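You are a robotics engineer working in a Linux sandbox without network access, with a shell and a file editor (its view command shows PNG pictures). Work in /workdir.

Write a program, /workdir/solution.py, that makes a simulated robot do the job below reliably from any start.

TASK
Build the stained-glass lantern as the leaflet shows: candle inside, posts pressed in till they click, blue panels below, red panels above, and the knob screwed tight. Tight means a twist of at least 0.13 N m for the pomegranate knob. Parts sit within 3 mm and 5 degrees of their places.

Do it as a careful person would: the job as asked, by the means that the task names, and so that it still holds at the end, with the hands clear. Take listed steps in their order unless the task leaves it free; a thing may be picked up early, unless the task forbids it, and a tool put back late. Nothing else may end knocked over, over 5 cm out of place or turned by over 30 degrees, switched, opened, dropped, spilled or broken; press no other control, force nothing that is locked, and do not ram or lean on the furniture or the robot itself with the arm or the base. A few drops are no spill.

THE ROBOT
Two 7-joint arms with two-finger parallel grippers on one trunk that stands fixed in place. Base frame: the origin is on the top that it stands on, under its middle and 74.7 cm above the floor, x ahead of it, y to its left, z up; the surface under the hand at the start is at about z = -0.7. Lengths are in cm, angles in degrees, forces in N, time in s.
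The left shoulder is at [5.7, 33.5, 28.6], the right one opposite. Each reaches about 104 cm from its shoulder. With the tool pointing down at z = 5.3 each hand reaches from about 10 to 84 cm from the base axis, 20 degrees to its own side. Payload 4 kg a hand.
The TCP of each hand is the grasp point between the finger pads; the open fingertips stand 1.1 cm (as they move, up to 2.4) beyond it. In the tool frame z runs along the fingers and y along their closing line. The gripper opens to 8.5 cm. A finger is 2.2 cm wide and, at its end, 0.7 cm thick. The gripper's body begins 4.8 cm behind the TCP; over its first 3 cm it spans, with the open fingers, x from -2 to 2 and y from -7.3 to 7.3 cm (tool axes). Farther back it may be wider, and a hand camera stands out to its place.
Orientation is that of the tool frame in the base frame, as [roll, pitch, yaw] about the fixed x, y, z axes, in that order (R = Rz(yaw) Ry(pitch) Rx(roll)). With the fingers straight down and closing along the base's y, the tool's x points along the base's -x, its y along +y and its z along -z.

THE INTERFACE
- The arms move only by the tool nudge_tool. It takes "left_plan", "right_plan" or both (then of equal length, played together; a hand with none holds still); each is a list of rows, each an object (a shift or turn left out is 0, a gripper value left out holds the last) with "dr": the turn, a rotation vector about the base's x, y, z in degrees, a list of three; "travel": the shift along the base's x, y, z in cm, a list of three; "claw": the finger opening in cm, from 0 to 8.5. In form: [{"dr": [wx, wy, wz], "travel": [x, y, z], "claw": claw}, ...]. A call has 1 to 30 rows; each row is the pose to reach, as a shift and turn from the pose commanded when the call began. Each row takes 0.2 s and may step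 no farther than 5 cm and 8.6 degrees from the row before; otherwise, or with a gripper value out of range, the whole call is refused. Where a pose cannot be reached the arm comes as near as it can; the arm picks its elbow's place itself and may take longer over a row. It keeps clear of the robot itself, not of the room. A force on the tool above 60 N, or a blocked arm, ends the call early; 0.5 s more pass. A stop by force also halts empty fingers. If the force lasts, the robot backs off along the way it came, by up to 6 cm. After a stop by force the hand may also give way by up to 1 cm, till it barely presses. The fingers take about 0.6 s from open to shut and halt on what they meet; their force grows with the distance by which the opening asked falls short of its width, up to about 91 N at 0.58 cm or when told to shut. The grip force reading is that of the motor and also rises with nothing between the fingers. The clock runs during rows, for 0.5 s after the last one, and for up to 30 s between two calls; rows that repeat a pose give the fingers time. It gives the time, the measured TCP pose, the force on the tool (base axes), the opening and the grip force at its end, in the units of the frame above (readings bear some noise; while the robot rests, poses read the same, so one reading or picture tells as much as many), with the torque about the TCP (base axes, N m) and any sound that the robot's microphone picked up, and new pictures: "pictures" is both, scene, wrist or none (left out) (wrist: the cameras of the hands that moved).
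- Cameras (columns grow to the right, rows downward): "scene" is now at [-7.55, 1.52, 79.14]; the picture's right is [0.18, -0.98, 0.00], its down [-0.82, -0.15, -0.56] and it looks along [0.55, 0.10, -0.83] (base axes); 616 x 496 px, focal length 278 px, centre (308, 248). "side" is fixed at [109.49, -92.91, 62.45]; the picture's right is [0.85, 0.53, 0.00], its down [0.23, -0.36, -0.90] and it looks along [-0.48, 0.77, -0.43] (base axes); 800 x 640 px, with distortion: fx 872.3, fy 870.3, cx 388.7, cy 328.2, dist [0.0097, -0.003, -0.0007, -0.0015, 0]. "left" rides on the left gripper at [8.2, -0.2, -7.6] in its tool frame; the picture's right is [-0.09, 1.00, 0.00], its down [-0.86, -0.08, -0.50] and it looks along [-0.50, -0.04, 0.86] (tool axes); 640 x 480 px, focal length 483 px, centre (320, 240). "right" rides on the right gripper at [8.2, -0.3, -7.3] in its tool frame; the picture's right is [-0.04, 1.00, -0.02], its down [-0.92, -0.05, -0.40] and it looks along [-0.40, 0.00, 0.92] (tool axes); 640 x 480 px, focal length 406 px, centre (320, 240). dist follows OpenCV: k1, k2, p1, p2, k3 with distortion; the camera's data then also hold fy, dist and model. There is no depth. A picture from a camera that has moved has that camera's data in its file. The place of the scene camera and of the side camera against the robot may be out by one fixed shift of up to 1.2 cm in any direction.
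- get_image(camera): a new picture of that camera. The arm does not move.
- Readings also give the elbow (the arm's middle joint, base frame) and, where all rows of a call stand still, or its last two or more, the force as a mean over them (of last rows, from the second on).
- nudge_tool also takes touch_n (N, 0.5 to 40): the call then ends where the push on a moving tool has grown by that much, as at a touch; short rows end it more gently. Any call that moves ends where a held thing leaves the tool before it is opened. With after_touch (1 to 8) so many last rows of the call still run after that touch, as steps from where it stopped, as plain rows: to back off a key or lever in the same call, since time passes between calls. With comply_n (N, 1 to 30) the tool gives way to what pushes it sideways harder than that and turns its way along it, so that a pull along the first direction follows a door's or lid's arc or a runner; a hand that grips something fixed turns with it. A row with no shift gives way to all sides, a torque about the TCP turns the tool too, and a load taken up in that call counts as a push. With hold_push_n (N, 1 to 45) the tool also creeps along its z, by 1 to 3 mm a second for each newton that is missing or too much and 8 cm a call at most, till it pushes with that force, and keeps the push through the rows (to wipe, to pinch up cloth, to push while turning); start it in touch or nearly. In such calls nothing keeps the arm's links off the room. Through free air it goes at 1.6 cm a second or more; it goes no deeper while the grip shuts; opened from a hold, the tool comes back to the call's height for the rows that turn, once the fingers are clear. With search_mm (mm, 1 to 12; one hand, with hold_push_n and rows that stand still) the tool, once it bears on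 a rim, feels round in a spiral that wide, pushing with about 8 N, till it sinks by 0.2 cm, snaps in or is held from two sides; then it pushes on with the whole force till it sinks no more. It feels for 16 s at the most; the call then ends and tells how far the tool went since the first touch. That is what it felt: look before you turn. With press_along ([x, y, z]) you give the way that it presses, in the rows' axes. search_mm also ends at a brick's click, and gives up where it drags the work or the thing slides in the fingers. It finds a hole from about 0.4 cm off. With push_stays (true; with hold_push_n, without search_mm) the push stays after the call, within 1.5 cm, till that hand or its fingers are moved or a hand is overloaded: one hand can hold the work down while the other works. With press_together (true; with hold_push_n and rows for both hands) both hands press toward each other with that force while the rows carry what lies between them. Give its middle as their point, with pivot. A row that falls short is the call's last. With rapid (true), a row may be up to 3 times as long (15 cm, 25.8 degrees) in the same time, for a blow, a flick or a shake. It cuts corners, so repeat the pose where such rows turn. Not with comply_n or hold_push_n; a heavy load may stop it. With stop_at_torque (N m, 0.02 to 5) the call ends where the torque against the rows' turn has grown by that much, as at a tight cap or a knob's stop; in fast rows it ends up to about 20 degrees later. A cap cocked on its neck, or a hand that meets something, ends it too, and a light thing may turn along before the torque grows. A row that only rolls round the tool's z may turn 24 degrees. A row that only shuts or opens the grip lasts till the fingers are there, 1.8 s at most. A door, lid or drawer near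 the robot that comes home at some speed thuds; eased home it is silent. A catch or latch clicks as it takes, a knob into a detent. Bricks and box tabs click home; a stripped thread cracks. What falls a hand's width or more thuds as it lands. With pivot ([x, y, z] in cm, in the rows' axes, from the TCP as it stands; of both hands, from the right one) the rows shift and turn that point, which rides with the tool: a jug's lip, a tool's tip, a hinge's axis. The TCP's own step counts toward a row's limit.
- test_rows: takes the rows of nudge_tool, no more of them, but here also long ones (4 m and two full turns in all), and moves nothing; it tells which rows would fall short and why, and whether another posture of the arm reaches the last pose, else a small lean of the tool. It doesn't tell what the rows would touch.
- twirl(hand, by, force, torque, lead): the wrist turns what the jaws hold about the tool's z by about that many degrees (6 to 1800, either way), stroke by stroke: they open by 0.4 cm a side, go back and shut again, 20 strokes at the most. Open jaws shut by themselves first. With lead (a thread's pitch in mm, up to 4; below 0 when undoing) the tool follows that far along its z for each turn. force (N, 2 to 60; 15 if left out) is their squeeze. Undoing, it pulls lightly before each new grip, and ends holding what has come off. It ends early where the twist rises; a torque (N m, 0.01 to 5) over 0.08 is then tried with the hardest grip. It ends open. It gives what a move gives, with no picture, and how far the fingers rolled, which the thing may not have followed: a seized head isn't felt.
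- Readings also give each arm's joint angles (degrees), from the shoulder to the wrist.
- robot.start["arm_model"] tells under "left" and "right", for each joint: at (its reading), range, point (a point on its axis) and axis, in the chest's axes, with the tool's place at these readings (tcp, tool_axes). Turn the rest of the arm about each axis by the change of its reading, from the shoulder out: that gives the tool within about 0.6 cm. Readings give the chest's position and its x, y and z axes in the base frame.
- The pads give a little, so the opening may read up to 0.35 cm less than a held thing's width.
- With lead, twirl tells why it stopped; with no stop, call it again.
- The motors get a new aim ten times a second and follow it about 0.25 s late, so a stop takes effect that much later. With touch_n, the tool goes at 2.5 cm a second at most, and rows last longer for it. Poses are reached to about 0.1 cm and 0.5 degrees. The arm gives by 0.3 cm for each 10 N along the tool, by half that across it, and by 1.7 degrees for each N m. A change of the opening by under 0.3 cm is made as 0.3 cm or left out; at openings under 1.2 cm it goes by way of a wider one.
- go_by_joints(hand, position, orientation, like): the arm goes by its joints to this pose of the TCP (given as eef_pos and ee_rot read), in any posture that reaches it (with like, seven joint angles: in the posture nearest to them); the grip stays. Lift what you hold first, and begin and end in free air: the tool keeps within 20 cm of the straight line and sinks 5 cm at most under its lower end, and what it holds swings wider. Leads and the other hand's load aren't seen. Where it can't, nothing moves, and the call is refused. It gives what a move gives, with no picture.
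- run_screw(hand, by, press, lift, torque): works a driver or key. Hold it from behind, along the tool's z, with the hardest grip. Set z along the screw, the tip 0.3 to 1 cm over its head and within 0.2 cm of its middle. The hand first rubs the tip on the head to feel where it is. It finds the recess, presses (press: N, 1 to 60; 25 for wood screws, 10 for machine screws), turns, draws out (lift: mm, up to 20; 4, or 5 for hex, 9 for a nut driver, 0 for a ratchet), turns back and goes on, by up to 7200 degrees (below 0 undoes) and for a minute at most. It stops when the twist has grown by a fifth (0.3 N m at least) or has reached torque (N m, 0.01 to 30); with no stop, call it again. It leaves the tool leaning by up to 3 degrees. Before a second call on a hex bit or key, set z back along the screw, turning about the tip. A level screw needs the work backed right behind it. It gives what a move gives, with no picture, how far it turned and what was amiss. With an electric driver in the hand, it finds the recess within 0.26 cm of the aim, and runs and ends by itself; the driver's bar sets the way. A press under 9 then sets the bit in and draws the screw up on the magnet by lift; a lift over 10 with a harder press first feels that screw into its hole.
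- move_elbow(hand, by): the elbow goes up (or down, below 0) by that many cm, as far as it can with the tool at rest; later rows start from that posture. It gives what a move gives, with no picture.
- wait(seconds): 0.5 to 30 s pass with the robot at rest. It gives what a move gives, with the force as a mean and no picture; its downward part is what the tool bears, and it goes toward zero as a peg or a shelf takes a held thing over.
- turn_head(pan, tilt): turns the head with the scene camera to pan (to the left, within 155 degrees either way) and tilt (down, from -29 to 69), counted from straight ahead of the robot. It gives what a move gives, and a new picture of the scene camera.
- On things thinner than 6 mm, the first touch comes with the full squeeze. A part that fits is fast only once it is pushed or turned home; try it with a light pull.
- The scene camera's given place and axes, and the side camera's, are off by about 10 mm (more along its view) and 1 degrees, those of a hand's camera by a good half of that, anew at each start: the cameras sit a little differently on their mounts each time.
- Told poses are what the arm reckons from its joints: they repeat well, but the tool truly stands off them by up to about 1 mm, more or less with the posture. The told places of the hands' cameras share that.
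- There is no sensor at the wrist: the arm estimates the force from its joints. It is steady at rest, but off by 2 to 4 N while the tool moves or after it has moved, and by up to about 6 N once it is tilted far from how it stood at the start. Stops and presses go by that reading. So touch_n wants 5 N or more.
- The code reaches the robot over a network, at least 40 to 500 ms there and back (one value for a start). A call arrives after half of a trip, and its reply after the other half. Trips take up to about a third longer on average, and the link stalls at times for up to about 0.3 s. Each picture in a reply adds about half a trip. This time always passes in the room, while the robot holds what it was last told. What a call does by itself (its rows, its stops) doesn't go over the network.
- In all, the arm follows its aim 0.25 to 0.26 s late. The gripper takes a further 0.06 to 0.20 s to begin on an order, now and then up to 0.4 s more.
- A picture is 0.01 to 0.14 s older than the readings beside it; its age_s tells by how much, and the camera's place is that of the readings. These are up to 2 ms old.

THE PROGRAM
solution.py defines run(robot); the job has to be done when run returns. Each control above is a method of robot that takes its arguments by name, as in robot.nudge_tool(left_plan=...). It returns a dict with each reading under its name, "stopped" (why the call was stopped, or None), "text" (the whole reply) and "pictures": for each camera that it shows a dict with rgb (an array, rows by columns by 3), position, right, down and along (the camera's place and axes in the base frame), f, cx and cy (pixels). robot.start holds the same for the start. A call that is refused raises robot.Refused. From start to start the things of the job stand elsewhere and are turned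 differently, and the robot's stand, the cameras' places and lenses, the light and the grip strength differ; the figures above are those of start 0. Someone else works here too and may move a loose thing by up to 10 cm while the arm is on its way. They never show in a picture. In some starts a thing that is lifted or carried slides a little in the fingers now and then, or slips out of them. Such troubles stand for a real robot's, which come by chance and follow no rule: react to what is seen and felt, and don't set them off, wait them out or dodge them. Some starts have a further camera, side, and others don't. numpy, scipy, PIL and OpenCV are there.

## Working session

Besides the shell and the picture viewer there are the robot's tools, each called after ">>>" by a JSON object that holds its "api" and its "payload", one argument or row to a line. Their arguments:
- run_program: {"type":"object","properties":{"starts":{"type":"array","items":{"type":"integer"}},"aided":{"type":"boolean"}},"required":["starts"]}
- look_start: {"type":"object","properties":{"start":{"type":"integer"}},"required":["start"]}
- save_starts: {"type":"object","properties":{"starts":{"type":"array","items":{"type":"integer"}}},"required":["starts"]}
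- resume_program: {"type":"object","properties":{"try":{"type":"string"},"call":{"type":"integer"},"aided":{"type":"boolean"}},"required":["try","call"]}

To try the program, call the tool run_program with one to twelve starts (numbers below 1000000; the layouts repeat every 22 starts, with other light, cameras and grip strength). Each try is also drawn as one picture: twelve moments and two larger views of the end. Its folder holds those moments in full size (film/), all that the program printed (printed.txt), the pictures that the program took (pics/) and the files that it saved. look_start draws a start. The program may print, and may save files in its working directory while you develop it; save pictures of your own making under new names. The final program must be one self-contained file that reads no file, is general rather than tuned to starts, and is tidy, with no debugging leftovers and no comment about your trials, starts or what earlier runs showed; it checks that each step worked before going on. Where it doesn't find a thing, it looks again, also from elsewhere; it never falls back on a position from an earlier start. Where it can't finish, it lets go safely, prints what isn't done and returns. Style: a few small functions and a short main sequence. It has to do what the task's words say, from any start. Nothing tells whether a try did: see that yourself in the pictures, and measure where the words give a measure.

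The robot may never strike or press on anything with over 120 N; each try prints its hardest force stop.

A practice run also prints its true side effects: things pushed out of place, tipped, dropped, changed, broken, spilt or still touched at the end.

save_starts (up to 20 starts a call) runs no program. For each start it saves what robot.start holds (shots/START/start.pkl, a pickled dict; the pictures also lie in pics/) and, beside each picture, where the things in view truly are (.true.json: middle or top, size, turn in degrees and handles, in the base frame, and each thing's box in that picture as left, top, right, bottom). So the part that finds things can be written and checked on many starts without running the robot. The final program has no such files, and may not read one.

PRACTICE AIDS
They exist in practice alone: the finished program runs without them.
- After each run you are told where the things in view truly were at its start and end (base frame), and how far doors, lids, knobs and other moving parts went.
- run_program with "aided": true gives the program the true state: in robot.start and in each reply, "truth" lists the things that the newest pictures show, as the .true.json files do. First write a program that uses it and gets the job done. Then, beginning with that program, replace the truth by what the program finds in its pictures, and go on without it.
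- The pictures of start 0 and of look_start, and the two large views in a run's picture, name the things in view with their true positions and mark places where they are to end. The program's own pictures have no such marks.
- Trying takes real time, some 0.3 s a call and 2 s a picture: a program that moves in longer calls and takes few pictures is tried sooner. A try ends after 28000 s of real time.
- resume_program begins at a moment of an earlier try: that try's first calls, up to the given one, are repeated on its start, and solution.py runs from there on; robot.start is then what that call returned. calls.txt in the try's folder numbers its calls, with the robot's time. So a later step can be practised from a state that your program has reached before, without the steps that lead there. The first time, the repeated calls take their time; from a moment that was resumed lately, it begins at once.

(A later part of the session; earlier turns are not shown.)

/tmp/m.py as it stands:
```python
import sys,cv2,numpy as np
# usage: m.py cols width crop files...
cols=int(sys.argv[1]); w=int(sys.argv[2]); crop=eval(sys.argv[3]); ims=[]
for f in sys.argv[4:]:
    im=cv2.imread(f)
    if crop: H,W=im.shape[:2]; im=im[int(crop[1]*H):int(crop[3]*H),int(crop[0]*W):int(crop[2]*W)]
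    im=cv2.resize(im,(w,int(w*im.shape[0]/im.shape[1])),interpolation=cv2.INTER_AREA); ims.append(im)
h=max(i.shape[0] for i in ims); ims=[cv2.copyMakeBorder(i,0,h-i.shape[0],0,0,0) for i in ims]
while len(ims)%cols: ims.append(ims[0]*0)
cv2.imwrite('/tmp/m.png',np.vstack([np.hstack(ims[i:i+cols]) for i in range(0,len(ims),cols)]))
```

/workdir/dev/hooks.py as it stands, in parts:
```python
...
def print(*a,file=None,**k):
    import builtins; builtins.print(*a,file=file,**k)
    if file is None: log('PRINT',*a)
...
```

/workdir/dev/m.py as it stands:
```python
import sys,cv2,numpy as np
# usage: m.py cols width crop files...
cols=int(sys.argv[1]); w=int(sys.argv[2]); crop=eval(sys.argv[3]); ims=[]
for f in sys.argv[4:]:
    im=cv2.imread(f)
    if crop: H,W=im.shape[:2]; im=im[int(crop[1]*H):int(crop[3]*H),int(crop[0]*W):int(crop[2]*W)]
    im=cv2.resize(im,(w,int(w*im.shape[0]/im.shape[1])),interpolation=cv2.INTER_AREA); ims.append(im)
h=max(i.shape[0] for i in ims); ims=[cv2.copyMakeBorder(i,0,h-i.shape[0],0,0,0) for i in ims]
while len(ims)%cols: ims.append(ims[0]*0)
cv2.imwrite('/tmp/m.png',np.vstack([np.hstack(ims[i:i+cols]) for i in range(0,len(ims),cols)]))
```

>>> {"api": "run_program", "payload": {
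  "starts": [310,311,312,313,314,315,316,317,318,319,320,323]
}}

```text
start 310: the program ran to its end; ended at 1386 s after 607 calls; force stops 0; side effects: none; picture: runs/046_start310/film.png
truly, at the start (base frame, cm): lantern base middle [53.4, 2.0, 1.4], turned -73.0 degrees; lantern candle middle [35.1, 21.0, 3.2], turned 172.0 degrees; blue lattice panel middle [57.1, -32.3, 4.0], turned -87.0 degrees; red lattice panel middle [56.9, -18.4, 4.0], turned 79.0 degrees; cross rail middle [40.3, -38.3, 1.3], turned 104.0 degrees; blue lattice panel middle [65.6, -29.7, 4.0], turned 83.0 degrees; red lattice panel middle [61.9, -18.0, 4.0], turned -106.0 degrees; cross rail middle [40.2, -33.2, 1.3], turned 118.0 degrees; blue lattice panel middle [46.7, -18.1, 4.0], turned -86.0 degrees; red lattice panel middle [50.9, -18.3, 4.0], turned 96.0 degrees; cross rail middle [34.6, -21.5, 0.9], turned 48.0 degrees; blue lattice panel middle [54.5, -29.9, 4.0], turned 88.0 degrees; red lattice panel middle [46.2, -29.2, 4.0], turned -95.0 degrees; cross rail middle [22.8, -32.4, 0.5], turned 175.0 degrees; top frame middle [56.0, 24.6, 1.3], turned -164.0 degrees; lantern roof middle [55.9, 39.7, 3.8], turned 79.0 degrees
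truly, at the end (base frame, cm): lantern base middle [53.6, 1.9, 1.4], turned -79.0 degrees; lantern candle middle [53.6, 1.9, 3.7], turned 164.0 degrees; blue lattice panel middle [48.8, 0.9, 6.1], turned -78.0 degrees; red lattice panel middle [48.8, 0.9, 13.9], turned 102.0 degrees; cross rail middle [54.7, -3.0, 10.0], turned -168.0 degrees; blue lattice panel middle [58.4, 2.9, 6.1], turned 102.0 degrees; red lattice panel middle [54.6, -2.9, 13.9], turned -169.0 degrees; cross rail middle [52.7, 6.7, 10.0], turned -168.0 degrees; blue lattice panel middle [54.6, -2.9, 6.1], turned -169.0 degrees; red lattice panel middle [52.6, 6.7, 13.8], turned 12.0 degrees; cross rail middle [48.8, 0.9, 10.0], turned 102.0 degrees; blue lattice panel middle [52.6, 6.7, 6.1], turned 11.0 degrees; red lattice panel middle [58.4, 2.9, 13.9], turned -78.0 degrees; cross rail middle [58.4, 2.9, 10.0], turned 102.0 degrees; top frame middle [53.6, 1.9, 17.9], turned 101.0 degrees; lantern roof middle [53.6, 1.9, 20.8], turned 10.0 degrees
The lantern is built.

start 311: the program ran to its end; ended at 1566 s after 694 calls; force stops 0; side effects: none; picture: runs/046_start311/film.png
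truly, at the start (base frame, cm): lantern base middle [47.7, -7.0, 1.4], turned 89.0 degrees; lantern candle middle [29.0, 29.7, 2.5], turned 176.0 degrees; blue lattice panel middle [42.2, -38.8, 4.2], turned -94.0 degrees; red lattice panel middle [60.6, -40.4, 4.2], turned -91.0 degrees; cross rail middle [38.7, -27.4, 1.3], turned -138.0 degrees; blue lattice panel middle [53.7, -28.0, 4.2], turned -88.0 degrees; red lattice panel middle [48.2, -25.7, 4.2], turned -104.0 degrees; cross rail middle [31.9, -31.0, 1.2], turned 147.0 degrees; blue lattice panel middle [53.2, -40.7, 4.2], turned -79.0 degrees; red lattice panel middle [48.2, -40.6, 4.2], turned 89.0 degrees; cross rail middle [30.0, -42.3, 0.6], turned 71.0 degrees; blue lattice panel middle [44.5, -26.6, 4.2], turned -91.0 degrees; red lattice panel middle [62.2, -25.1, 4.2], turned -93.0 degrees; cross rail middle [37.9, -44.4, 1.3], turned 146.0 degrees; top frame middle [59.6, 16.7, 1.4], turned -81.0 degrees; lantern roof middle [61.1, 33.8, 3.9], turned 136.0 degrees
truly, at the end (base frame, cm): lantern base middle [47.6, -7.1, 1.4], turned 81.0 degrees; lantern candle middle [47.6, -7.1, 3.9], turned 122.0 degrees; blue lattice panel middle [48.3, -2.0, 6.4], turned 171.0 degrees; red lattice panel middle [52.6, -7.8, 14.4], turned 81.0 degrees; cross rail middle [48.3, -2.0, 10.4], turned 171.0 degrees; blue lattice panel middle [52.6, -7.9, 6.4], turned -99.0 degrees; red lattice panel middle [46.8, -12.2, 14.4], turned 171.0 degrees; cross rail middle [46.8, -12.2, 10.4], turned 171.0 degrees; blue lattice panel middle [46.8, -12.1, 6.4], turned -8.0 degrees; red lattice panel middle [48.3, -2.0, 14.4], turned 171.0 degrees; cross rail middle [42.5, -6.3, 10.4], turned 81.0 degrees; blue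 lattice panel middle [42.5, -6.3, 6.4], turned -99.0 degrees; red lattice panel middle [42.5, -6.3, 14.4], turned -99.0 degrees; cross rail middle [52.6, -7.9, 10.4], turned -99.0 degrees; top frame middle [47.6, -7.1, 18.6], turned -99.0 degrees; lantern roof middle [47.6, -7.1, 21.6], turned 80.0 degrees
The lantern is built.

start 312: the program ran to its end; ended at 1467 s after 597 calls; force stops 0; side effects: none; picture: runs/046_start312/film.png
truly, at the start (base frame, cm): lantern base middle [53.7, -14.6, 0.8], turned 47.0 degrees; lantern candle middle [40.7, 18.6, 2.5], turned 139.0 degrees; blue lattice panel middle [46.3, -46.8, 3.4], turned 74.0 degrees; red lattice panel middle [54.5, -49.2, 3.4], turned -99.0 degrees; cross rail middle [18.9, -38.1, -0.1], turned -142.0 degrees; blue lattice panel middle [53.0, -35.7, 3.4], turned -97.0 degrees; red lattice panel middle [49.7, -46.7, 3.4], turned -121.0 degrees; cross rail middle [19.3, -51.7, -0.1], turned -73.0 degrees; blue lattice panel middle [49.7, -34.7, 3.4], turned -106.0 degrees; red lattice panel middle [58.0, -36.9, 3.4], turned 73.0 degrees; cross rail middle [38.8, -32.4, 0.7], turned 92.0 degrees; blue lattice panel middle [44.7, -33.3, 3.4], turned -106.0 degrees; red lattice panel middle [42.6, -45.3, 3.4], turned -104.0 degrees; cross rail middle [35.1, -55.5, -0.1], turned -14.0 degrees; top frame middle [59.9, 10.1, 0.7], turned 77.0 degrees; lantern roof middle [58.8, 27.2, 3.1], turned 50.0 degrees
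truly, at the end (base frame, cm): lantern base middle [53.9, -14.5, 0.8], turned 32.0 degrees; lantern candle middle [53.9, -14.5, 3.1], turned 16.0 degrees; blue lattice panel middle [49.8, -17.1, 5.4], turned -57.0 degrees; red lattice panel middle [56.5, -18.6, 13.0], turned 33.0 degrees; cross rail middle [49.8, -17.1, 9.2], turned 123.0 degrees; blue lattice panel middle [51.3, -10.4, 5.4], turned -147.0 degrees; red lattice panel middle [49.8, -17.1, 13.0], turned 123.0 degrees; cross rail middle [51.3, -10.5, 9.2], turned 33.0 degrees; blue lattice panel middle [56.5, -18.6, 5.4], turned -147.0 degrees; red lattice panel middle [58.0, -11.9, 13.0], turned -57.0 degrees; cross rail middle [58.0, -11.9, 9.2], turned -57.0 degrees; blue lattice panel middle [57.9, -11.9, 5.4], turned 123.0 degrees; red lattice panel middle [51.3, -10.4, 13.0], turned -148.0 degrees; cross rail middle [56.5, -18.6, 9.2], turned 32.0 degrees; top frame middle [53.9, -14.5, 16.9], turned -58.0 degrees; lantern roof middle [53.9, -14.5, 19.8], turned 31.0 degrees
The lantern is built.

start 313: the program ran to its end; ended at 2026 s after 827 calls; force stops 0; side effects: none; picture: runs/046_start313/film.png
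truly, at the start (base frame, cm): lantern base middle [56.1, -8.0, 1.4], turned 176.0 degrees; lantern candle middle [36.7, 39.2, 3.3], turned 138.0 degrees; blue lattice panel middle [49.2, -27.5, 4.2], turned -104.0 degrees; red lattice panel middle [63.5, -42.1, 4.2], turned -87.0 degrees; cross rail middle [23.2, -35.5, 0.5], turned 117.0 degrees; blue lattice panel middle [46.8, -43.0, 4.2], turned -87.0 degrees; red lattice panel middle [57.9, -42.4, 4.2], turned -87.0 degrees; cross rail middle [34.6, -38.0, 1.3], turned 103.0 degrees; blue lattice panel middle [50.5, -41.5, 4.2], turned -86.0 degrees; red lattice panel middle [61.2, -27.3, 4.2], turned -84.0 degrees; cross rail middle [24.9, -47.0, 0.5], turned -82.0 degrees; blue lattice panel middle [43.7, -27.9, 4.2], turned 101.0 degrees; red lattice panel middle [55.7, -29.9, 4.2], turned -91.0 degrees; cross rail middle [37.5, -28.5, 1.3], turned -104.0 degrees; top frame middle [56.5, 13.3, 1.4], turned 120.0 degrees; lantern roof middle [62.7, 36.7, 3.9], turned 38.0 degrees
truly, at the end (base frame, cm): lantern base middle [56.0, -7.9, 1.4], turned 168.0 degrees; lantern candle middle [56.0, -7.9, 3.9], turned -31.0 degrees; blue lattice panel middle [61.1, -9.0, 6.4], turned -102.0 degrees; red lattice panel middle [61.1, -8.9, 14.6], turned 78.0 degrees; cross rail middle [50.9, -6.9, 10.5], turned -102.0 degrees; blue lattice panel middle [54.9, -13.0, 6.4], turned -11.0 degrees; red lattice panel middle [57.0, -2.8, 14.6], turned -12.0 degrees; cross rail middle [54.9, -13.0, 10.5], turned 169.0 degrees; blue lattice panel middle [50.9, -6.8, 6.4], turned 78.0 degrees; red lattice panel middle [55.0, -13.0, 14.6], turned 168.0 degrees; cross rail middle [57.0, -2.8, 10.5], turned -12.0 degrees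; blue lattice panel middle [57.0, -2.8, 6.4], turned -12.0 degrees; red lattice panel middle [50.9, -6.9, 14.6], turned 78.0 degrees; cross rail middle [61.1, -8.9, 10.5], turned -102.0 degrees; top frame middle [56.0, -7.9, 18.8], turned 168.0 degrees; lantern roof middle [56.0, -7.9, 21.9], turned -13.0 degrees
Looking again: the left arm could not get to [ 60. -13.  22.]
Looking again: a part slipped from the right hand
Looking again: the hand missed the knob
The lantern is built.

start 314: the program ran to its end; ended at 1305 s after 561 calls; force stops 0; side effects: none; picture: runs/046_start314/film.png
truly, at the start (base frame, cm): lantern base middle [56.9, -11.1, 0.6], turned -100.0 degrees; lantern candle middle [47.6, 32.2, 2.4], turned 30.0 degrees; blue lattice panel middle [68.7, -32.1, 3.3], turned -98.0 degrees; red lattice panel middle [58.1, -30.7, 3.3], turned 84.0 degrees; cross rail middle [38.9, -32.9, -0.2], turned 97.0 degrees; blue lattice panel middle [59.5, -42.8, 3.3], turned -112.0 degrees; red lattice panel middle [62.4, -44.5, 3.3], turned -100.0 degrees; cross rail middle [46.9, -31.2, 0.5], turned 79.0 degrees; blue lattice panel middle [52.0, -42.6, 3.3], turned -100.0 degrees; red lattice panel middle [62.5, -32.1, 3.3], turned -105.0 degrees; cross rail middle [43.3, -53.4, -0.2], turned 23.0 degrees; blue lattice panel middle [52.0, -30.4, 3.3], turned -106.0 degrees; red lattice panel middle [69.8, -43.8, 3.3], turned 91.0 degrees; cross rail middle [42.7, -39.7, 0.5], turned -98.0 degrees; top frame middle [60.5, 13.0, 0.6], turned -113.0 degrees; lantern roof middle [69.2, 26.8, 3.0], turned -147.0 degrees
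truly, at the end (base frame, cm): lantern base middle [56.9, -11.3, 0.6], turned -114.0 degrees; lantern candle middle [56.9, -11.3, 3.0], turned 63.0 degrees; blue lattice panel middle [61.4, -13.3, 5.4], turned -114.0 degrees; red lattice panel middle [52.3, -9.3, 13.1], turned 66.0 degrees; cross rail middle [52.3, -9.3, 9.2], turned -114.0 degrees; blue lattice panel middle [52.4, -9.3, 5.4], turned -114.0 degrees; red lattice panel middle [54.9, -15.8, 13.1], turned 156.0 degrees; cross rail middle [54.9, -15.8, 9.2], turned -24.0 degrees; blue lattice panel middle [54.9, -15.8, 5.4], turned 156.0 degrees; red lattice panel middle [61.4, -13.2, 13.1], turned -114.0 degrees; cross rail middle [61.4, -13.2, 9.2], turned 66.0 degrees; blue lattice panel middle [58.8, -6.7, 5.4], turned 156.0 degrees; red lattice panel middle [58.8, -6.7, 13.1], turned 156.0 degrees; cross rail middle [58.8, -6.7, 9.2], turned 156.0 degrees; top frame middle [56.9, -11.3, 17.1], turned -115.0 degrees; lantern roof middle [56.9, -11.3, 20.0], turned 155.0 degrees
The lantern is built.

start 315: the program ran to its end; ended at 1389 s after 569 calls; force stops 0; side effects: none; picture: runs/046_start315/film.png
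truly, at the start (base frame, cm): lantern base middle [45.4, 3.5, 0.9], turned 64.0 degrees; lantern candle middle [35.4, 44.5, 2.7], turned -116.0 degrees; blue lattice panel middle [58.0, -15.6, 3.5], turned -83.0 degrees; red lattice panel middle [49.2, -16.1, 3.5], turned -82.0 degrees; cross rail middle [34.1, -15.1, 0.1], turned -102.0 degrees; blue lattice panel middle [53.1, -17.5, 3.5], turned -88.0 degrees; red lattice panel middle [66.0, -14.3, 3.5], turned 100.0 degrees; cross rail middle [34.2, -31.4, 0.1], turned 69.0 degrees; blue lattice panel middle [59.2, -27.3, 3.5], turned 88.0 degrees; red lattice panel middle [56.0, -28.0, 3.5], turned -82.0 degrees; cross rail middle [41.1, -15.5, 0.8], turned -77.0 degrees; blue lattice panel middle [66.3, -26.6, 3.5], turned -83.0 degrees; red lattice panel middle [48.9, -29.6, 3.5], turned -75.0 degrees; cross rail middle [42.2, -27.7, 0.8], turned -89.0 degrees; top frame middle [58.7, 29.3, 0.8], turned -19.0 degrees; lantern roof middle [58.9, 46.2, 3.3], turned -80.0 degrees
truly, at the end (base frame, cm): lantern base middle [45.8, 3.6, 0.9], turned -1.0 degrees; lantern candle middle [45.8, 3.6, 3.2], turned 57.0 degrees; blue lattice panel middle [45.7, -1.3, 5.5], turned 180.0 degrees; red lattice panel middle [45.8, 8.4, 13.2], turned 179.0 degrees; cross rail middle [40.9, 3.5, 9.4], turned 90.0 degrees; blue lattice panel middle [45.8, 8.4, 5.5], turned 179.0 degrees; red lattice panel middle [45.8, -1.3, 13.2], turned -1.0 degrees; cross rail middle [45.8, 8.4, 9.4], turned 0.0 degrees; blue lattice panel middle [40.9, 3.6, 5.5], turned -90.0 degrees; red lattice panel middle [40.9, 3.6, 13.2], turned 90.0 degrees; cross rail middle [50.6, 3.6, 9.4], turned 90.0 degrees; blue lattice panel middle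 [50.6, 3.6, 5.5], turned 90.0 degrees; red lattice panel middle [50.7, 3.6, 13.2], turned -91.0 degrees; cross rail middle [45.8, -1.3, 9.4], turned 179.0 degrees; top frame middle [45.8, 3.6, 17.1], turned -91.0 degrees; lantern roof middle [45.8, 3.6, 20.0], turned 178.0 degrees
The lantern is built.

start 316: the program ran to its end; ended at 1851 s after 672 calls; force stops 0; side effects: none; picture: runs/046_start316/film.png
truly, at the start (base frame, cm): lantern base middle [53.7, 5.6, 0.7], turned -96.0 degrees; lantern candle middle [30.5, 24.9, 1.8], turned 151.0 degrees; blue lattice panel middle [47.2, -26.9, 3.4], turned 94.0 degrees; red lattice panel middle [57.1, -13.1, 3.4], turned -86.0 degrees; cross rail middle [16.9, -20.8, -0.1], turned 55.0 degrees; blue lattice panel middle [63.4, -25.8, 3.4], turned -86.0 degrees; red lattice panel middle [49.6, -15.0, 3.4], turned -97.0 degrees; cross rail middle [41.5, -32.6, 0.6], turned -174.0 degrees; blue lattice panel middle [52.6, -26.6, 3.4], turned 94.0 degrees; red lattice panel middle [44.2, -13.7, 3.4], turned -74.0 degrees; cross rail middle [16.8, -30.1, -0.1], turned 13.0 degrees; blue lattice panel middle [56.0, -26.0, 3.4], turned 87.0 degrees; red lattice panel middle [60.5, -14.4, 3.4], turned 107.0 degrees; cross rail middle [36.2, -10.0, 0.6], turned 52.0 degrees; top frame middle [57.0, 29.6, 0.7], turned 37.0 degrees; lantern roof middle [51.0, 47.0, 3.2], turned -6.0 degrees
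truly, at the end (base frame, cm): lantern base middle [44.5, 7.4, 0.7], turned -155.0 degrees; lantern candle middle [44.4, 7.4, 3.1], turned 81.0 degrees; blue lattice panel middle [46.6, 2.8, 5.6], turned 25.0 degrees; red lattice panel middle [46.6, 2.9, 13.5], turned -155.0 degrees; cross rail middle [42.3, 11.9, 9.5], turned 25.0 degrees; blue lattice panel middle [49.0, 9.5, 5.6], turned 115.0 degrees; red lattice panel middle [49.0, 9.6, 13.5], turned 115.0 degrees; cross rail middle [49.0, 9.6, 9.5], turned 115.0 degrees; blue lattice panel middle [42.3, 12.0, 5.6], turned 25.0 degrees; red lattice panel middle [39.9, 5.2, 13.5], turned 115.0 degrees; cross rail middle [39.9, 5.2, 9.5], turned -65.0 degrees; blue lattice panel middle [39.9, 5.3, 5.6], turned -65.0 degrees; red lattice panel middle [42.3, 11.9, 13.5], turned 25.0 degrees; cross rail middle [46.6, 2.8, 9.5], turned 25.0 degrees; top frame middle [44.5, 7.4, 17.6], turned -66.0 degrees; lantern roof middle [44.5, 7.4, 20.6], turned -157.0 degrees
The lantern is built.

start 317: the program ran to its end; ended at 1464 s after 634 calls; force stops 0; side effects: none; picture: runs/046_start317/film.png
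truly, at the start (base frame, cm): lantern base middle [61.9, 1.4, 0.6], turned -6.0 degrees; lantern candle middle [38.6, 19.9, 2.5], turned -85.0 degrees; blue lattice panel middle [61.5, -31.9, 3.3], turned -91.0 degrees; red lattice panel middle [65.5, -30.3, 3.3], turned -92.0 degrees; cross rail middle [36.4, -31.9, -0.3], turned 93.0 degrees; blue lattice panel middle [48.5, -17.8, 3.3], turned 76.0 degrees; red lattice panel middle [67.1, -18.7, 3.3], turned -91.0 degrees; cross rail middle [41.9, -30.1, 0.5], turned 128.0 degrees; blue lattice panel middle [56.1, -31.8, 3.3], turned 89.0 degrees; red lattice panel middle [54.7, -18.5, 3.3], turned 88.0 degrees; cross rail middle [37.7, -20.9, 0.3], turned 132.0 degrees; blue lattice panel middle [48.5, -32.4, 3.3], turned 96.0 degrees; red lattice panel middle [61.7, -18.6, 3.3], turned -91.0 degrees; cross rail middle [38.4, -40.2, -0.3], turned -7.0 degrees; top frame middle [60.5, 22.2, 0.6], turned 97.0 degrees; lantern roof middle [65.5, 35.9, 3.1], turned 99.0 degrees
truly, at the end (base frame, cm): lantern base middle [53.4, 0.6, 0.6], turned -18.0 degrees; lantern candle middle [53.4, 0.6, 3.0], turned -83.0 degrees; blue lattice panel middle [48.6, 2.2, 5.5], turned -108.0 degrees; red lattice panel middle [54.9, 5.5, 13.4], turned 163.0 degrees; cross rail middle [48.6, 2.2, 9.5], turned -108.0 degrees; blue lattice panel middle [58.2, -0.9, 5.5], turned 72.0 degrees; red lattice panel middle [58.3, -0.9, 13.4], turned -108.0 degrees; cross rail middle [58.3, -0.9, 9.5], turned -108.0 degrees; blue lattice panel middle [55.0, 5.5, 5.5], turned -17.0 degrees; red lattice panel middle [48.6, 2.1, 13.4], turned 72.0 degrees; cross rail middle [51.9, -4.2, 9.5], turned 162.0 degrees; blue lattice panel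 middle [51.9, -4.2, 5.5], turned -17.0 degrees; red lattice panel middle [51.9, -4.2, 13.4], turned 163.0 degrees; cross rail middle [54.9, 5.5, 9.5], turned -18.0 degrees; top frame middle [53.4, 0.6, 17.6], turned 72.0 degrees; lantern roof middle [53.4, 0.7, 20.6], turned 71.0 degrees
Looking again: the hand met something on its way to the base
The lantern is built.

start 318: the program ran to its end; ended at 1665 s after 693 calls; force stops 0; side effects: none; picture: runs/046_start318/film.png
truly, at the start (base frame, cm): lantern base middle [50.5, 2.2, 1.1], turned 57.0 degrees; lantern candle middle [42.3, 40.8, 2.8], turned -75.0 degrees; blue lattice panel middle [70.9, -22.0, 3.7], turned -96.0 degrees; red lattice panel middle [68.7, -33.8, 3.7], turned -97.0 degrees; cross rail middle [53.6, -14.8, 1.0], turned 93.0 degrees; blue lattice panel middle [54.9, -31.5, 3.7], turned 79.0 degrees; red lattice panel middle [65.1, -33.5, 3.7], turned 79.0 degrees; cross rail middle [40.5, -17.2, 0.2], turned 95.0 degrees; blue lattice panel middle [58.5, -32.8, 3.7], turned 79.0 degrees; red lattice panel middle [57.4, -19.0, 3.7], turned -101.0 degrees; cross rail middle [39.3, -45.0, 0.2], turned 84.0 degrees; blue lattice panel middle [62.5, -20.1, 3.7], turned -101.0 degrees; red lattice panel middle [67.6, -21.1, 3.7], turned 79.0 degrees; cross rail middle [32.6, -33.1, 0.2], turned -21.0 degrees; top frame middle [64.5, 25.1, 1.0], turned 138.0 degrees; lantern roof middle [64.6, 44.2, 3.2], turned -50.0 degrees
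truly, at the end (base frame, cm): lantern base middle [50.6, 2.2, 1.1], turned 35.0 degrees; lantern candle middle [50.7, 2.2, 3.4], turned 175.0 degrees; blue lattice panel middle [53.4, -1.8, 5.7], turned -145.0 degrees; red lattice panel middle [54.6, 5.0, 13.4], turned 125.0 degrees; cross rail middle [47.9, 6.2, 9.5], turned -145.0 degrees; blue lattice panel middle [47.8, 6.2, 5.7], turned 35.0 degrees; red lattice panel middle [47.8, 6.1, 13.4], turned 35.0 degrees; cross rail middle [46.7, -0.6, 9.5], turned -54.0 degrees; blue lattice panel middle [46.7, -0.6, 5.7], turned -55.0 degrees; red lattice panel middle [53.5, -1.7, 13.4], turned -145.0 degrees; cross rail middle [53.5, -1.7, 9.5], turned -145.0 degrees; blue lattice panel middle [54.6, 5.0, 5.7], turned 125.0 degrees; red lattice panel middle [46.7, -0.6, 13.4], turned -54.0 degrees; cross rail middle [54.6, 5.0, 9.5], turned -55.0 degrees; top frame middle [50.6, 2.2, 17.3], turned 125.0 degrees; lantern roof middle [50.6, 2.2, 20.2], turned -146.0 degrees
Looking again: a part slipped from the right hand
The lantern is built.

start 319: the program ran to its end; ended at 2015 s after 850 calls; force stops 0; side effects: none; picture: runs/046_start319/film.png
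truly, at the start (base frame, cm): lantern base middle [55.9, -13.3, 1.1], turned -7.0 degrees; lantern candle middle [42.9, 16.8, 3.0], turned 34.0 degrees; blue lattice panel middle [42.0, -43.2, 3.9], turned -100.0 degrees; red lattice panel middle [56.7, -32.4, 3.9], turned 81.0 degrees; cross rail middle [41.1, -32.0, 1.0], turned 93.0 degrees; blue lattice panel middle [58.4, -46.1, 3.9], turned 80.0 degrees; red lattice panel middle [53.0, -45.1, 3.9], turned -100.0 degrees; cross rail middle [24.2, -38.0, 0.2], turned 107.0 degrees; blue lattice panel middle [48.5, -30.3, 3.9], turned -96.0 degrees; red lattice panel middle [60.9, -32.8, 3.9], turned 79.0 degrees; cross rail middle [29.7, -51.0, 0.2], turned 174.0 degrees; blue lattice panel middle [47.5, -44.1, 3.9], turned -100.0 degrees; red lattice panel middle [44.4, -29.8, 3.9], turned 80.0 degrees; cross rail middle [39.3, -41.6, 1.0], turned 86.0 degrees; top frame middle [59.9, 8.7, 1.0], turned 153.0 degrees; lantern roof middle [61.6, 28.7, 3.6], turned 72.0 degrees
truly, at the end (base frame, cm): lantern base middle [56.1, -13.5, 1.1], turned -22.0 degrees; lantern candle middle [56.1, -13.5, 3.6], turned -6.0 degrees; blue lattice panel middle [51.2, -11.7, 6.1], turned 68.0 degrees; red lattice panel middle [58.0, -8.7, 14.2], turned -22.0 degrees; cross rail middle [54.2, -18.4, 10.1], turned 158.0 degrees; blue lattice panel middle [60.9, -15.4, 6.1], turned 68.0 degrees; red lattice panel middle [51.2, -11.6, 14.2], turned 68.0 degrees; cross rail middle [51.2, -11.6, 10.1], turned -112.0 degrees; blue lattice panel middle [54.2, -18.4, 6.1], turned 158.0 degrees; red lattice panel middle [60.9, -15.4, 14.2], turned 68.0 degrees; cross rail middle [60.9, -15.4, 10.1], turned -112.0 degrees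; blue lattice panel middle [58.0, -8.7, 6.1], turned 158.0 degrees; red lattice panel middle [54.2, -18.4, 14.2], turned -22.0 degrees; cross rail middle [58.0, -8.7, 10.1], turned -22.0 degrees; top frame middle [56.1, -13.5, 18.4], turned 157.0 degrees; lantern roof middle [56.1, -13.5, 21.5], turned -23.0 degrees
Looking again: a part slipped from the left hand
Looking again: the left arm could not get to [ 50. -18.  22.]
Looking again: a part slipped from the right hand
Looking again: a part slipped from the right hand
The lantern is built.

start 320: the program ran to its end; ended at 1443 s after 601 calls; force stops 0; side effects: none; picture: runs/046_start320/film.png
truly, at the start (base frame, cm): lantern base middle [58.1, -2.5, 0.8], turned -33.0 degrees; lantern candle middle [34.5, 18.0, 1.9], turned -19.0 degrees; blue lattice panel middle [57.4, -38.2, 3.6], turned -81.0 degrees; red lattice panel middle [66.4, -36.9, 3.6], turned -73.0 degrees; cross rail middle [44.9, -37.9, 0.7], turned -52.0 degrees; blue lattice panel middle [62.2, -22.0, 3.6], turned -75.0 degrees; red lattice panel middle [61.7, -38.1, 3.6], turned -77.0 degrees; cross rail middle [25.2, -31.7, -0.1], turned -168.0 degrees; blue lattice panel middle [66.2, -23.1, 3.6], turned 99.0 degrees; red lattice panel middle [56.8, -23.2, 3.6], turned -89.0 degrees; cross rail middle [43.0, -48.4, 0.7], turned 19.0 degrees; blue lattice panel middle [47.7, -27.7, 3.6], turned 92.0 degrees; red lattice panel middle [51.9, -39.2, 3.6], turned -81.0 degrees; cross rail middle [33.5, -23.4, -0.1], turned -87.0 degrees; top frame middle [64.1, 21.0, 0.8], turned 95.0 degrees; lantern roof middle [58.2, 40.8, 3.3], turned 59.0 degrees
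truly, at the end (base frame, cm): lantern base middle [46.0, -4.0, 0.8], turned -46.0 degrees; lantern candle middle [46.0, -4.0, 3.3], turned -70.0 degrees; blue lattice panel middle [42.2, -7.6, 5.8], turned -46.0 degrees; red lattice panel middle [49.7, -0.4, 14.0], turned -46.0 degrees; cross rail middle [42.4, -0.4, 9.9], turned 44.0 degrees; blue lattice panel middle [42.3, -0.3, 5.8], turned -136.0 degrees; red lattice panel middle [42.2, -7.7, 14.0], turned -46.0 degrees; cross rail middle [49.6, -7.7, 9.9], turned -136.0 degrees; blue lattice panel middle [49.7, -0.4, 5.8], turned -46.0 degrees; red lattice panel middle [42.4, -0.3, 14.0], turned -136.0 degrees; cross rail middle [49.7, -0.5, 9.9], turned -46.0 degrees; blue lattice panel middle [49.6, -7.8, 5.8], turned 44.0 degrees; red lattice panel middle [49.6, -7.8, 14.0], turned 44.0 degrees; cross rail middle [42.2, -7.6, 9.9], turned -46.0 degrees; top frame middle [46.0, -4.0, 18.2], turned 43.0 degrees; lantern roof middle [46.0, -4.0, 21.3], turned -47.0 degrees
The lantern is built.

start 323: the program ran to its end; ended at 2446 s after 1056 calls; force stops 0; side effects: none; picture: runs/046_start323/film.png
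truly, at the start (base frame, cm): lantern base middle [46.9, -8.5, 1.1], turned 79.0 degrees; lantern candle middle [43.5, 30.2, 3.0], turned 73.0 degrees; blue lattice panel middle [49.2, -41.6, 3.9], turned -95.0 degrees; red lattice panel middle [60.2, -42.5, 3.9], turned -95.0 degrees; cross rail middle [43.9, -29.0, 1.0], turned -66.0 degrees; blue lattice panel middle [65.8, -43.0, 3.9], turned -95.0 degrees; red lattice panel middle [63.4, -27.9, 3.9], turned -99.0 degrees; cross rail middle [35.6, -29.5, 0.3], turned -101.0 degrees; blue lattice panel middle [57.1, -29.0, 3.9], turned -92.0 degrees; red lattice panel middle [52.5, -26.8, 3.9], turned -100.0 degrees; cross rail middle [30.0, -43.7, 0.3], turned -20.0 degrees; blue lattice panel middle [52.4, -42.1, 3.9], turned -83.0 degrees; red lattice panel middle [66.9, -29.5, 3.9], turned -95.0 degrees; cross rail middle [39.2, -50.2, 0.3], turned 166.0 degrees; top frame middle [69.8, 15.3, 1.1], turned 108.0 degrees; lantern roof middle [66.0, 34.1, 3.7], turned 70.0 degrees
truly, at the end (base frame, cm): lantern base middle [46.9, -8.7, 1.1], turned 68.0 degrees; lantern candle middle [46.9, -8.7, 3.6], turned -28.0 degrees; blue lattice panel middle [48.8, -3.9, 6.1], turned -22.0 degrees; red lattice panel middle [42.1, -6.7, 14.2], turned -112.0 degrees; cross rail middle [48.9, -3.9, 10.2], turned -22.0 degrees; blue lattice panel middle [42.1, -6.8, 6.1], turned -112.0 degrees; red lattice panel middle [48.8, -3.9, 14.2], turned 159.0 degrees; cross rail middle [45.1, -13.5, 10.2], turned 158.0 degrees; blue lattice panel middle [51.7, -10.6, 6.1], turned -112.0 degrees; red lattice panel middle [45.1, -13.5, 14.2], turned -22.0 degrees; cross rail middle [51.8, -10.6, 10.2], turned 68.0 degrees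; blue lattice panel middle [45.0, -13.5, 6.1], turned -22.0 degrees; red lattice panel middle [51.8, -10.5, 14.2], turned -112.0 degrees; cross rail middle [42.1, -6.8, 10.2], turned -112.0 degrees; top frame middle [46.9, -8.7, 18.4], turned 68.0 degrees; lantern roof middle [46.9, -8.7, 21.5], turned -23.0 degrees
Looking again: the hand missed the rail
Looking again: no rail is found where a hand can take it
The lantern is built.
```

```bash
cd /workdir; python dev/m.py 4 440 None $(for n in 310 311 312 313 314 315 316 317 318 319 320 323; do ls runs/046_start$n/pics/*.png | sort -t/ -k4 -n | tail -1; done); for n in 310 311 312 313 314 315 316 317 318 319 320 323; do echo $n $(grep twirl runs/046_start$n/calls.txt | cut -d' ' -f1) end $(tail -1 runs/046_start$n/calls.txt | cut -d' ' -f1); done; tail -22 runs/046_start315/calls.txt | paste - - -; cmp solution.py tmp/final_046.py
```

```text
310 577 580 583 586 589 592 595 end 607
311 670 673 676 679 682 end 694
312 570 573 576 579 582 585 end 597
313 794 797 800 803 806 809 812 815 end 827
314 531 534 537 540 543 546 549 end 561
315 542 545 548 551 554 557 end 569
316 633 636 639 642 645 648 651 654 657 end 672
317 607 610 613 616 619 622 end 634
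318 663 666 669 672 675 678 end 693
319 820 823 826 829 832 835 838 end 850
320 568 571 574 577 580 583 586 589 end 601
323 1026 1029 1032 1035 1038 1041 1044 end 1056
548 1281.5 s twirl	549 1286.4 s nudge_tool	550 1288.2 s nudge_tool
551 1311.2 s twirl	552 1316.1 s nudge_tool	553 1317.9 s nudge_tool
554 1340.7 s twirl	555 1345.6 s nudge_tool	556 1347.3 s nudge_tool
557 1363.7 s twirl	558 1366.9 s nudge_tool	559 1368.4 s nudge_tool
560 1370.0 s nudge_tool	561 1373.3 s nudge_tool	562 1374.8 s nudge_tool
563 1376.2 s nudge_tool	564 1378.1 s nudge_tool	565 1381.0 s nudge_tool
566 1381.2 s get_image	567 1384.1 s nudge_tool	568 1384.3 s get_image
569 1389.4 s nudge_tool		
```

View /tmp/m.png

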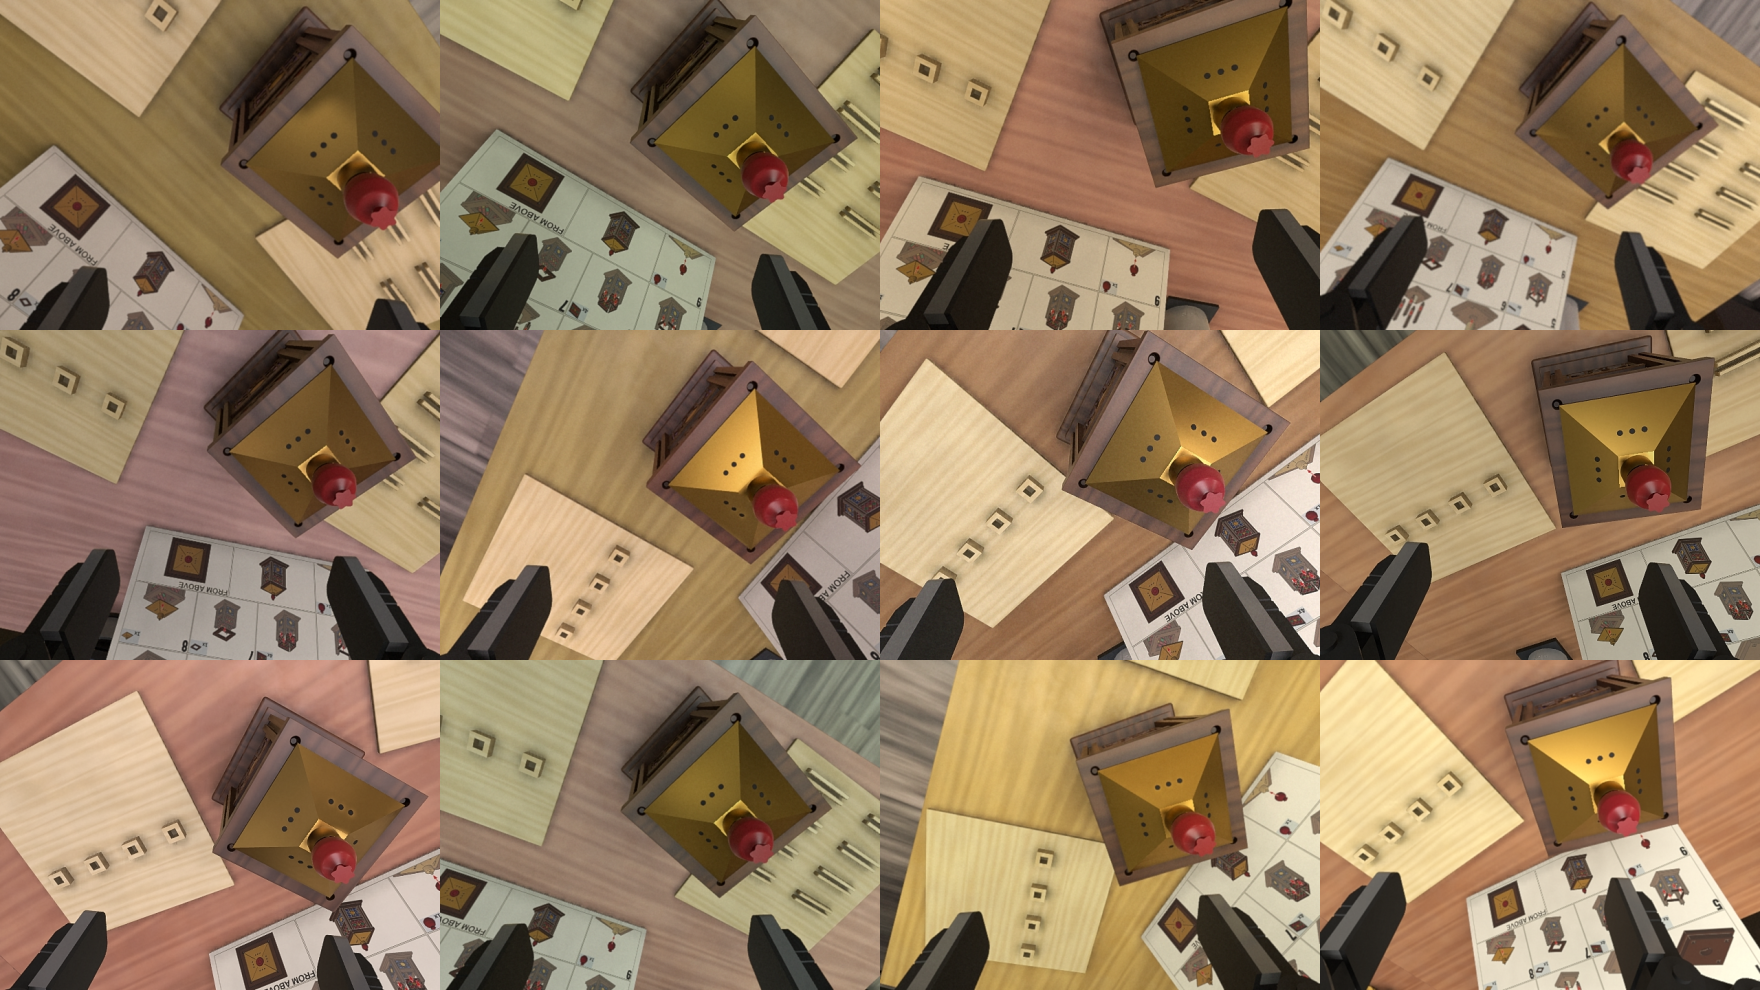

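```bash
cd /workdir; ls runs/046_start315/pics/*.png | sort -t/ -k4 -n | tail -1; cat > solution.py <<'EOF'
def run(robot):
    h=min(('left','right'),key=lambda h:robot.start[h+'_eef_pos'][2])
    def say(t,r): print(t,r[h+'_eef_pos'],r[h+'_ee_rot'][2],'Mz',r[h+'_moment'][2],'w',r[h+'_grip_width'],r.get('heard'))
    def rows(R): return robot.nudge_tool(**{h+'_plan':R})
    say('loaded',robot.start)
    say('open',rows([dict(claw=4)]*2))
    for _ in range(2):
        say('shut',rows([dict(claw=0)]*2))
        say('twist',rows([dict(dr=[0,0,-min(0.4*i,4)]) for i in range(13)]))
        say('open',rows([dict(claw=4)]*2))
EOF
```

```text
runs/046_start315/pics/622_left.png
```

>>> {"api": "resume_program", "payload": {
  "try": "046_start315",
  "call": 561
}}

```text
start 315: the program ran to its end; ended at 1387 s after 7 calls; force stops 0; side effects: the hand isn't clear of lantern knob; picture: runs/047_start315/film.png
truly, at the start (base frame, cm): lantern base middle [45.4, 3.5, 0.9], turned 64.0 degrees; lantern candle middle [35.4, 44.5, 2.7], turned -116.0 degrees; blue lattice panel middle [58.0, -15.6, 3.5], turned -83.0 degrees; red lattice panel middle [49.2, -16.1, 3.5], turned -82.0 degrees; cross rail middle [34.1, -15.1, 0.1], turned -102.0 degrees; blue lattice panel middle [53.1, -17.5, 3.5], turned -88.0 degrees; red lattice panel middle [66.0, -14.3, 3.5], turned 100.0 degrees; cross rail middle [34.2, -31.4, 0.1], turned 69.0 degrees; blue lattice panel middle [59.2, -27.3, 3.5], turned 88.0 degrees; red lattice panel middle [56.0, -28.0, 3.5], turned -82.0 degrees; cross rail middle [41.1, -15.5, 0.8], turned -77.0 degrees; blue lattice panel middle [66.3, -26.6, 3.5], turned -83.0 degrees; red lattice panel middle [48.9, -29.6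, 3.5], turned -75.0 degrees; cross rail middle [42.2, -27.7, 0.8], turned -89.0 degrees; top frame middle [58.7, 29.3, 0.8], turned -19.0 degrees; lantern roof middle [58.9, 46.2, 3.3], turned -80.0 degrees
truly, at the end (base frame, cm): lantern base middle [45.7, 3.6, 0.9], turned -7.0 degrees; lantern candle middle [45.7, 3.6, 3.2], turned 51.0 degrees; blue lattice panel middle [45.2, -1.3, 5.5], turned 173.0 degrees; red lattice panel middle [46.3, 8.4, 13.2], turned 173.0 degrees; cross rail middle [40.9, 4.1, 9.4], turned 83.0 degrees; blue lattice panel middle [46.3, 8.4, 5.5], turned 173.0 degrees; red lattice panel middle [45.2, -1.3, 13.2], turned -7.0 degrees; cross rail middle [46.2, 8.4, 9.4], turned -7.0 degrees; blue lattice panel middle [40.9, 4.1, 5.5], turned -96.0 degrees; red lattice panel middle [40.9, 4.1, 13.2], turned 83.0 degrees; cross rail middle [50.6, 3.0, 9.4], turned 83.0 degrees; blue lattice panel middle [50.6, 3.1, 5.5], turned 84.0 degrees; red lattice panel middle [50.6, 3.0, 13.2], turned -97.0 degrees; cross rail middle [45.2, -1.3, 9.4], turned 173.0 degrees; top frame middle [45.7, 3.6, 17.1], turned -97.0 degrees; lantern roof middle [45.7, 3.6, 20.0], turned 172.0 degrees
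loaded [45.77, 3.62, 24.47] -59.3 Mz 0.36 w 2.65 None
open [45.77, 3.61, 24.47] -59.8 Mz 0.08 w 4.0 None
shut [45.77, 3.62, 24.48] -59.8 Mz 0.09 w 2.65 None
twist [45.74, 3.64, 24.48] -63.2 Mz 0.3 w 2.65 None
open [45.74, 3.64, 24.47] -63.7 Mz 0.04 w 4.0 None
shut [45.74, 3.65, 24.49] -63.7 Mz 0.03 w 2.65 None
twist [45.74, 3.64, 24.49] -67.2 Mz 0.31 w 2.65 None
open [45.74, 3.64, 24.48] -67.8 Mz 0.06 w 4.0 None
```

```bash
cd /workdir; cp tmp/final_046.py solution.py; cmp solution.py runs/046_start310/solution.py && echo "same as the file that was run"; grep -nE "pickle|[^_]open\(|imwrite|truth|print\(" solution.py; grep -nE '#|"""' solution.py | grep -iE "trial|start [0-9]|run [0-9]|debug|todo|earlier"; wc -l solution.py; tail -14 solution.py
```

```text
same as the file that was run
1639:                print("Looking again:", trouble)
1651:        print("Stopped:", trouble)
1653:    print("Not done: " + ", ".join(undone) if undone else "The lantern is built.")
1653 solution.py
                mishaps, unsure = mishaps + 1, mishaps < PATIENCE
                self.let_go()


def run(robot):
    builder = None
    try:
        builder = Builder(robot)
        builder.build()
        builder.park()
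    except (Trouble, robot.Refused) as trouble:
        print("Stopped:", trouble)
    undone = [kind.name for kind in builder.table.to_do()] if builder else STEPS
    print("Not done: " + ", ".join(undone) if undone else "The lantern is built.")
```

```bash
cd /workdir && cmp solution.py tmp/final_046.py && echo identical && python3 -m py_compile solution.py && echo compiles && wc -l solution.py && grep -nE "open\(|pickle|imwrite|truth|\.save\(" solution.py
```

```text
identical
compiles
1653 solution.py
1231:    def into_the_open(self):
1292:        return self.into_the_open() or self.slide() or self.shove()
```

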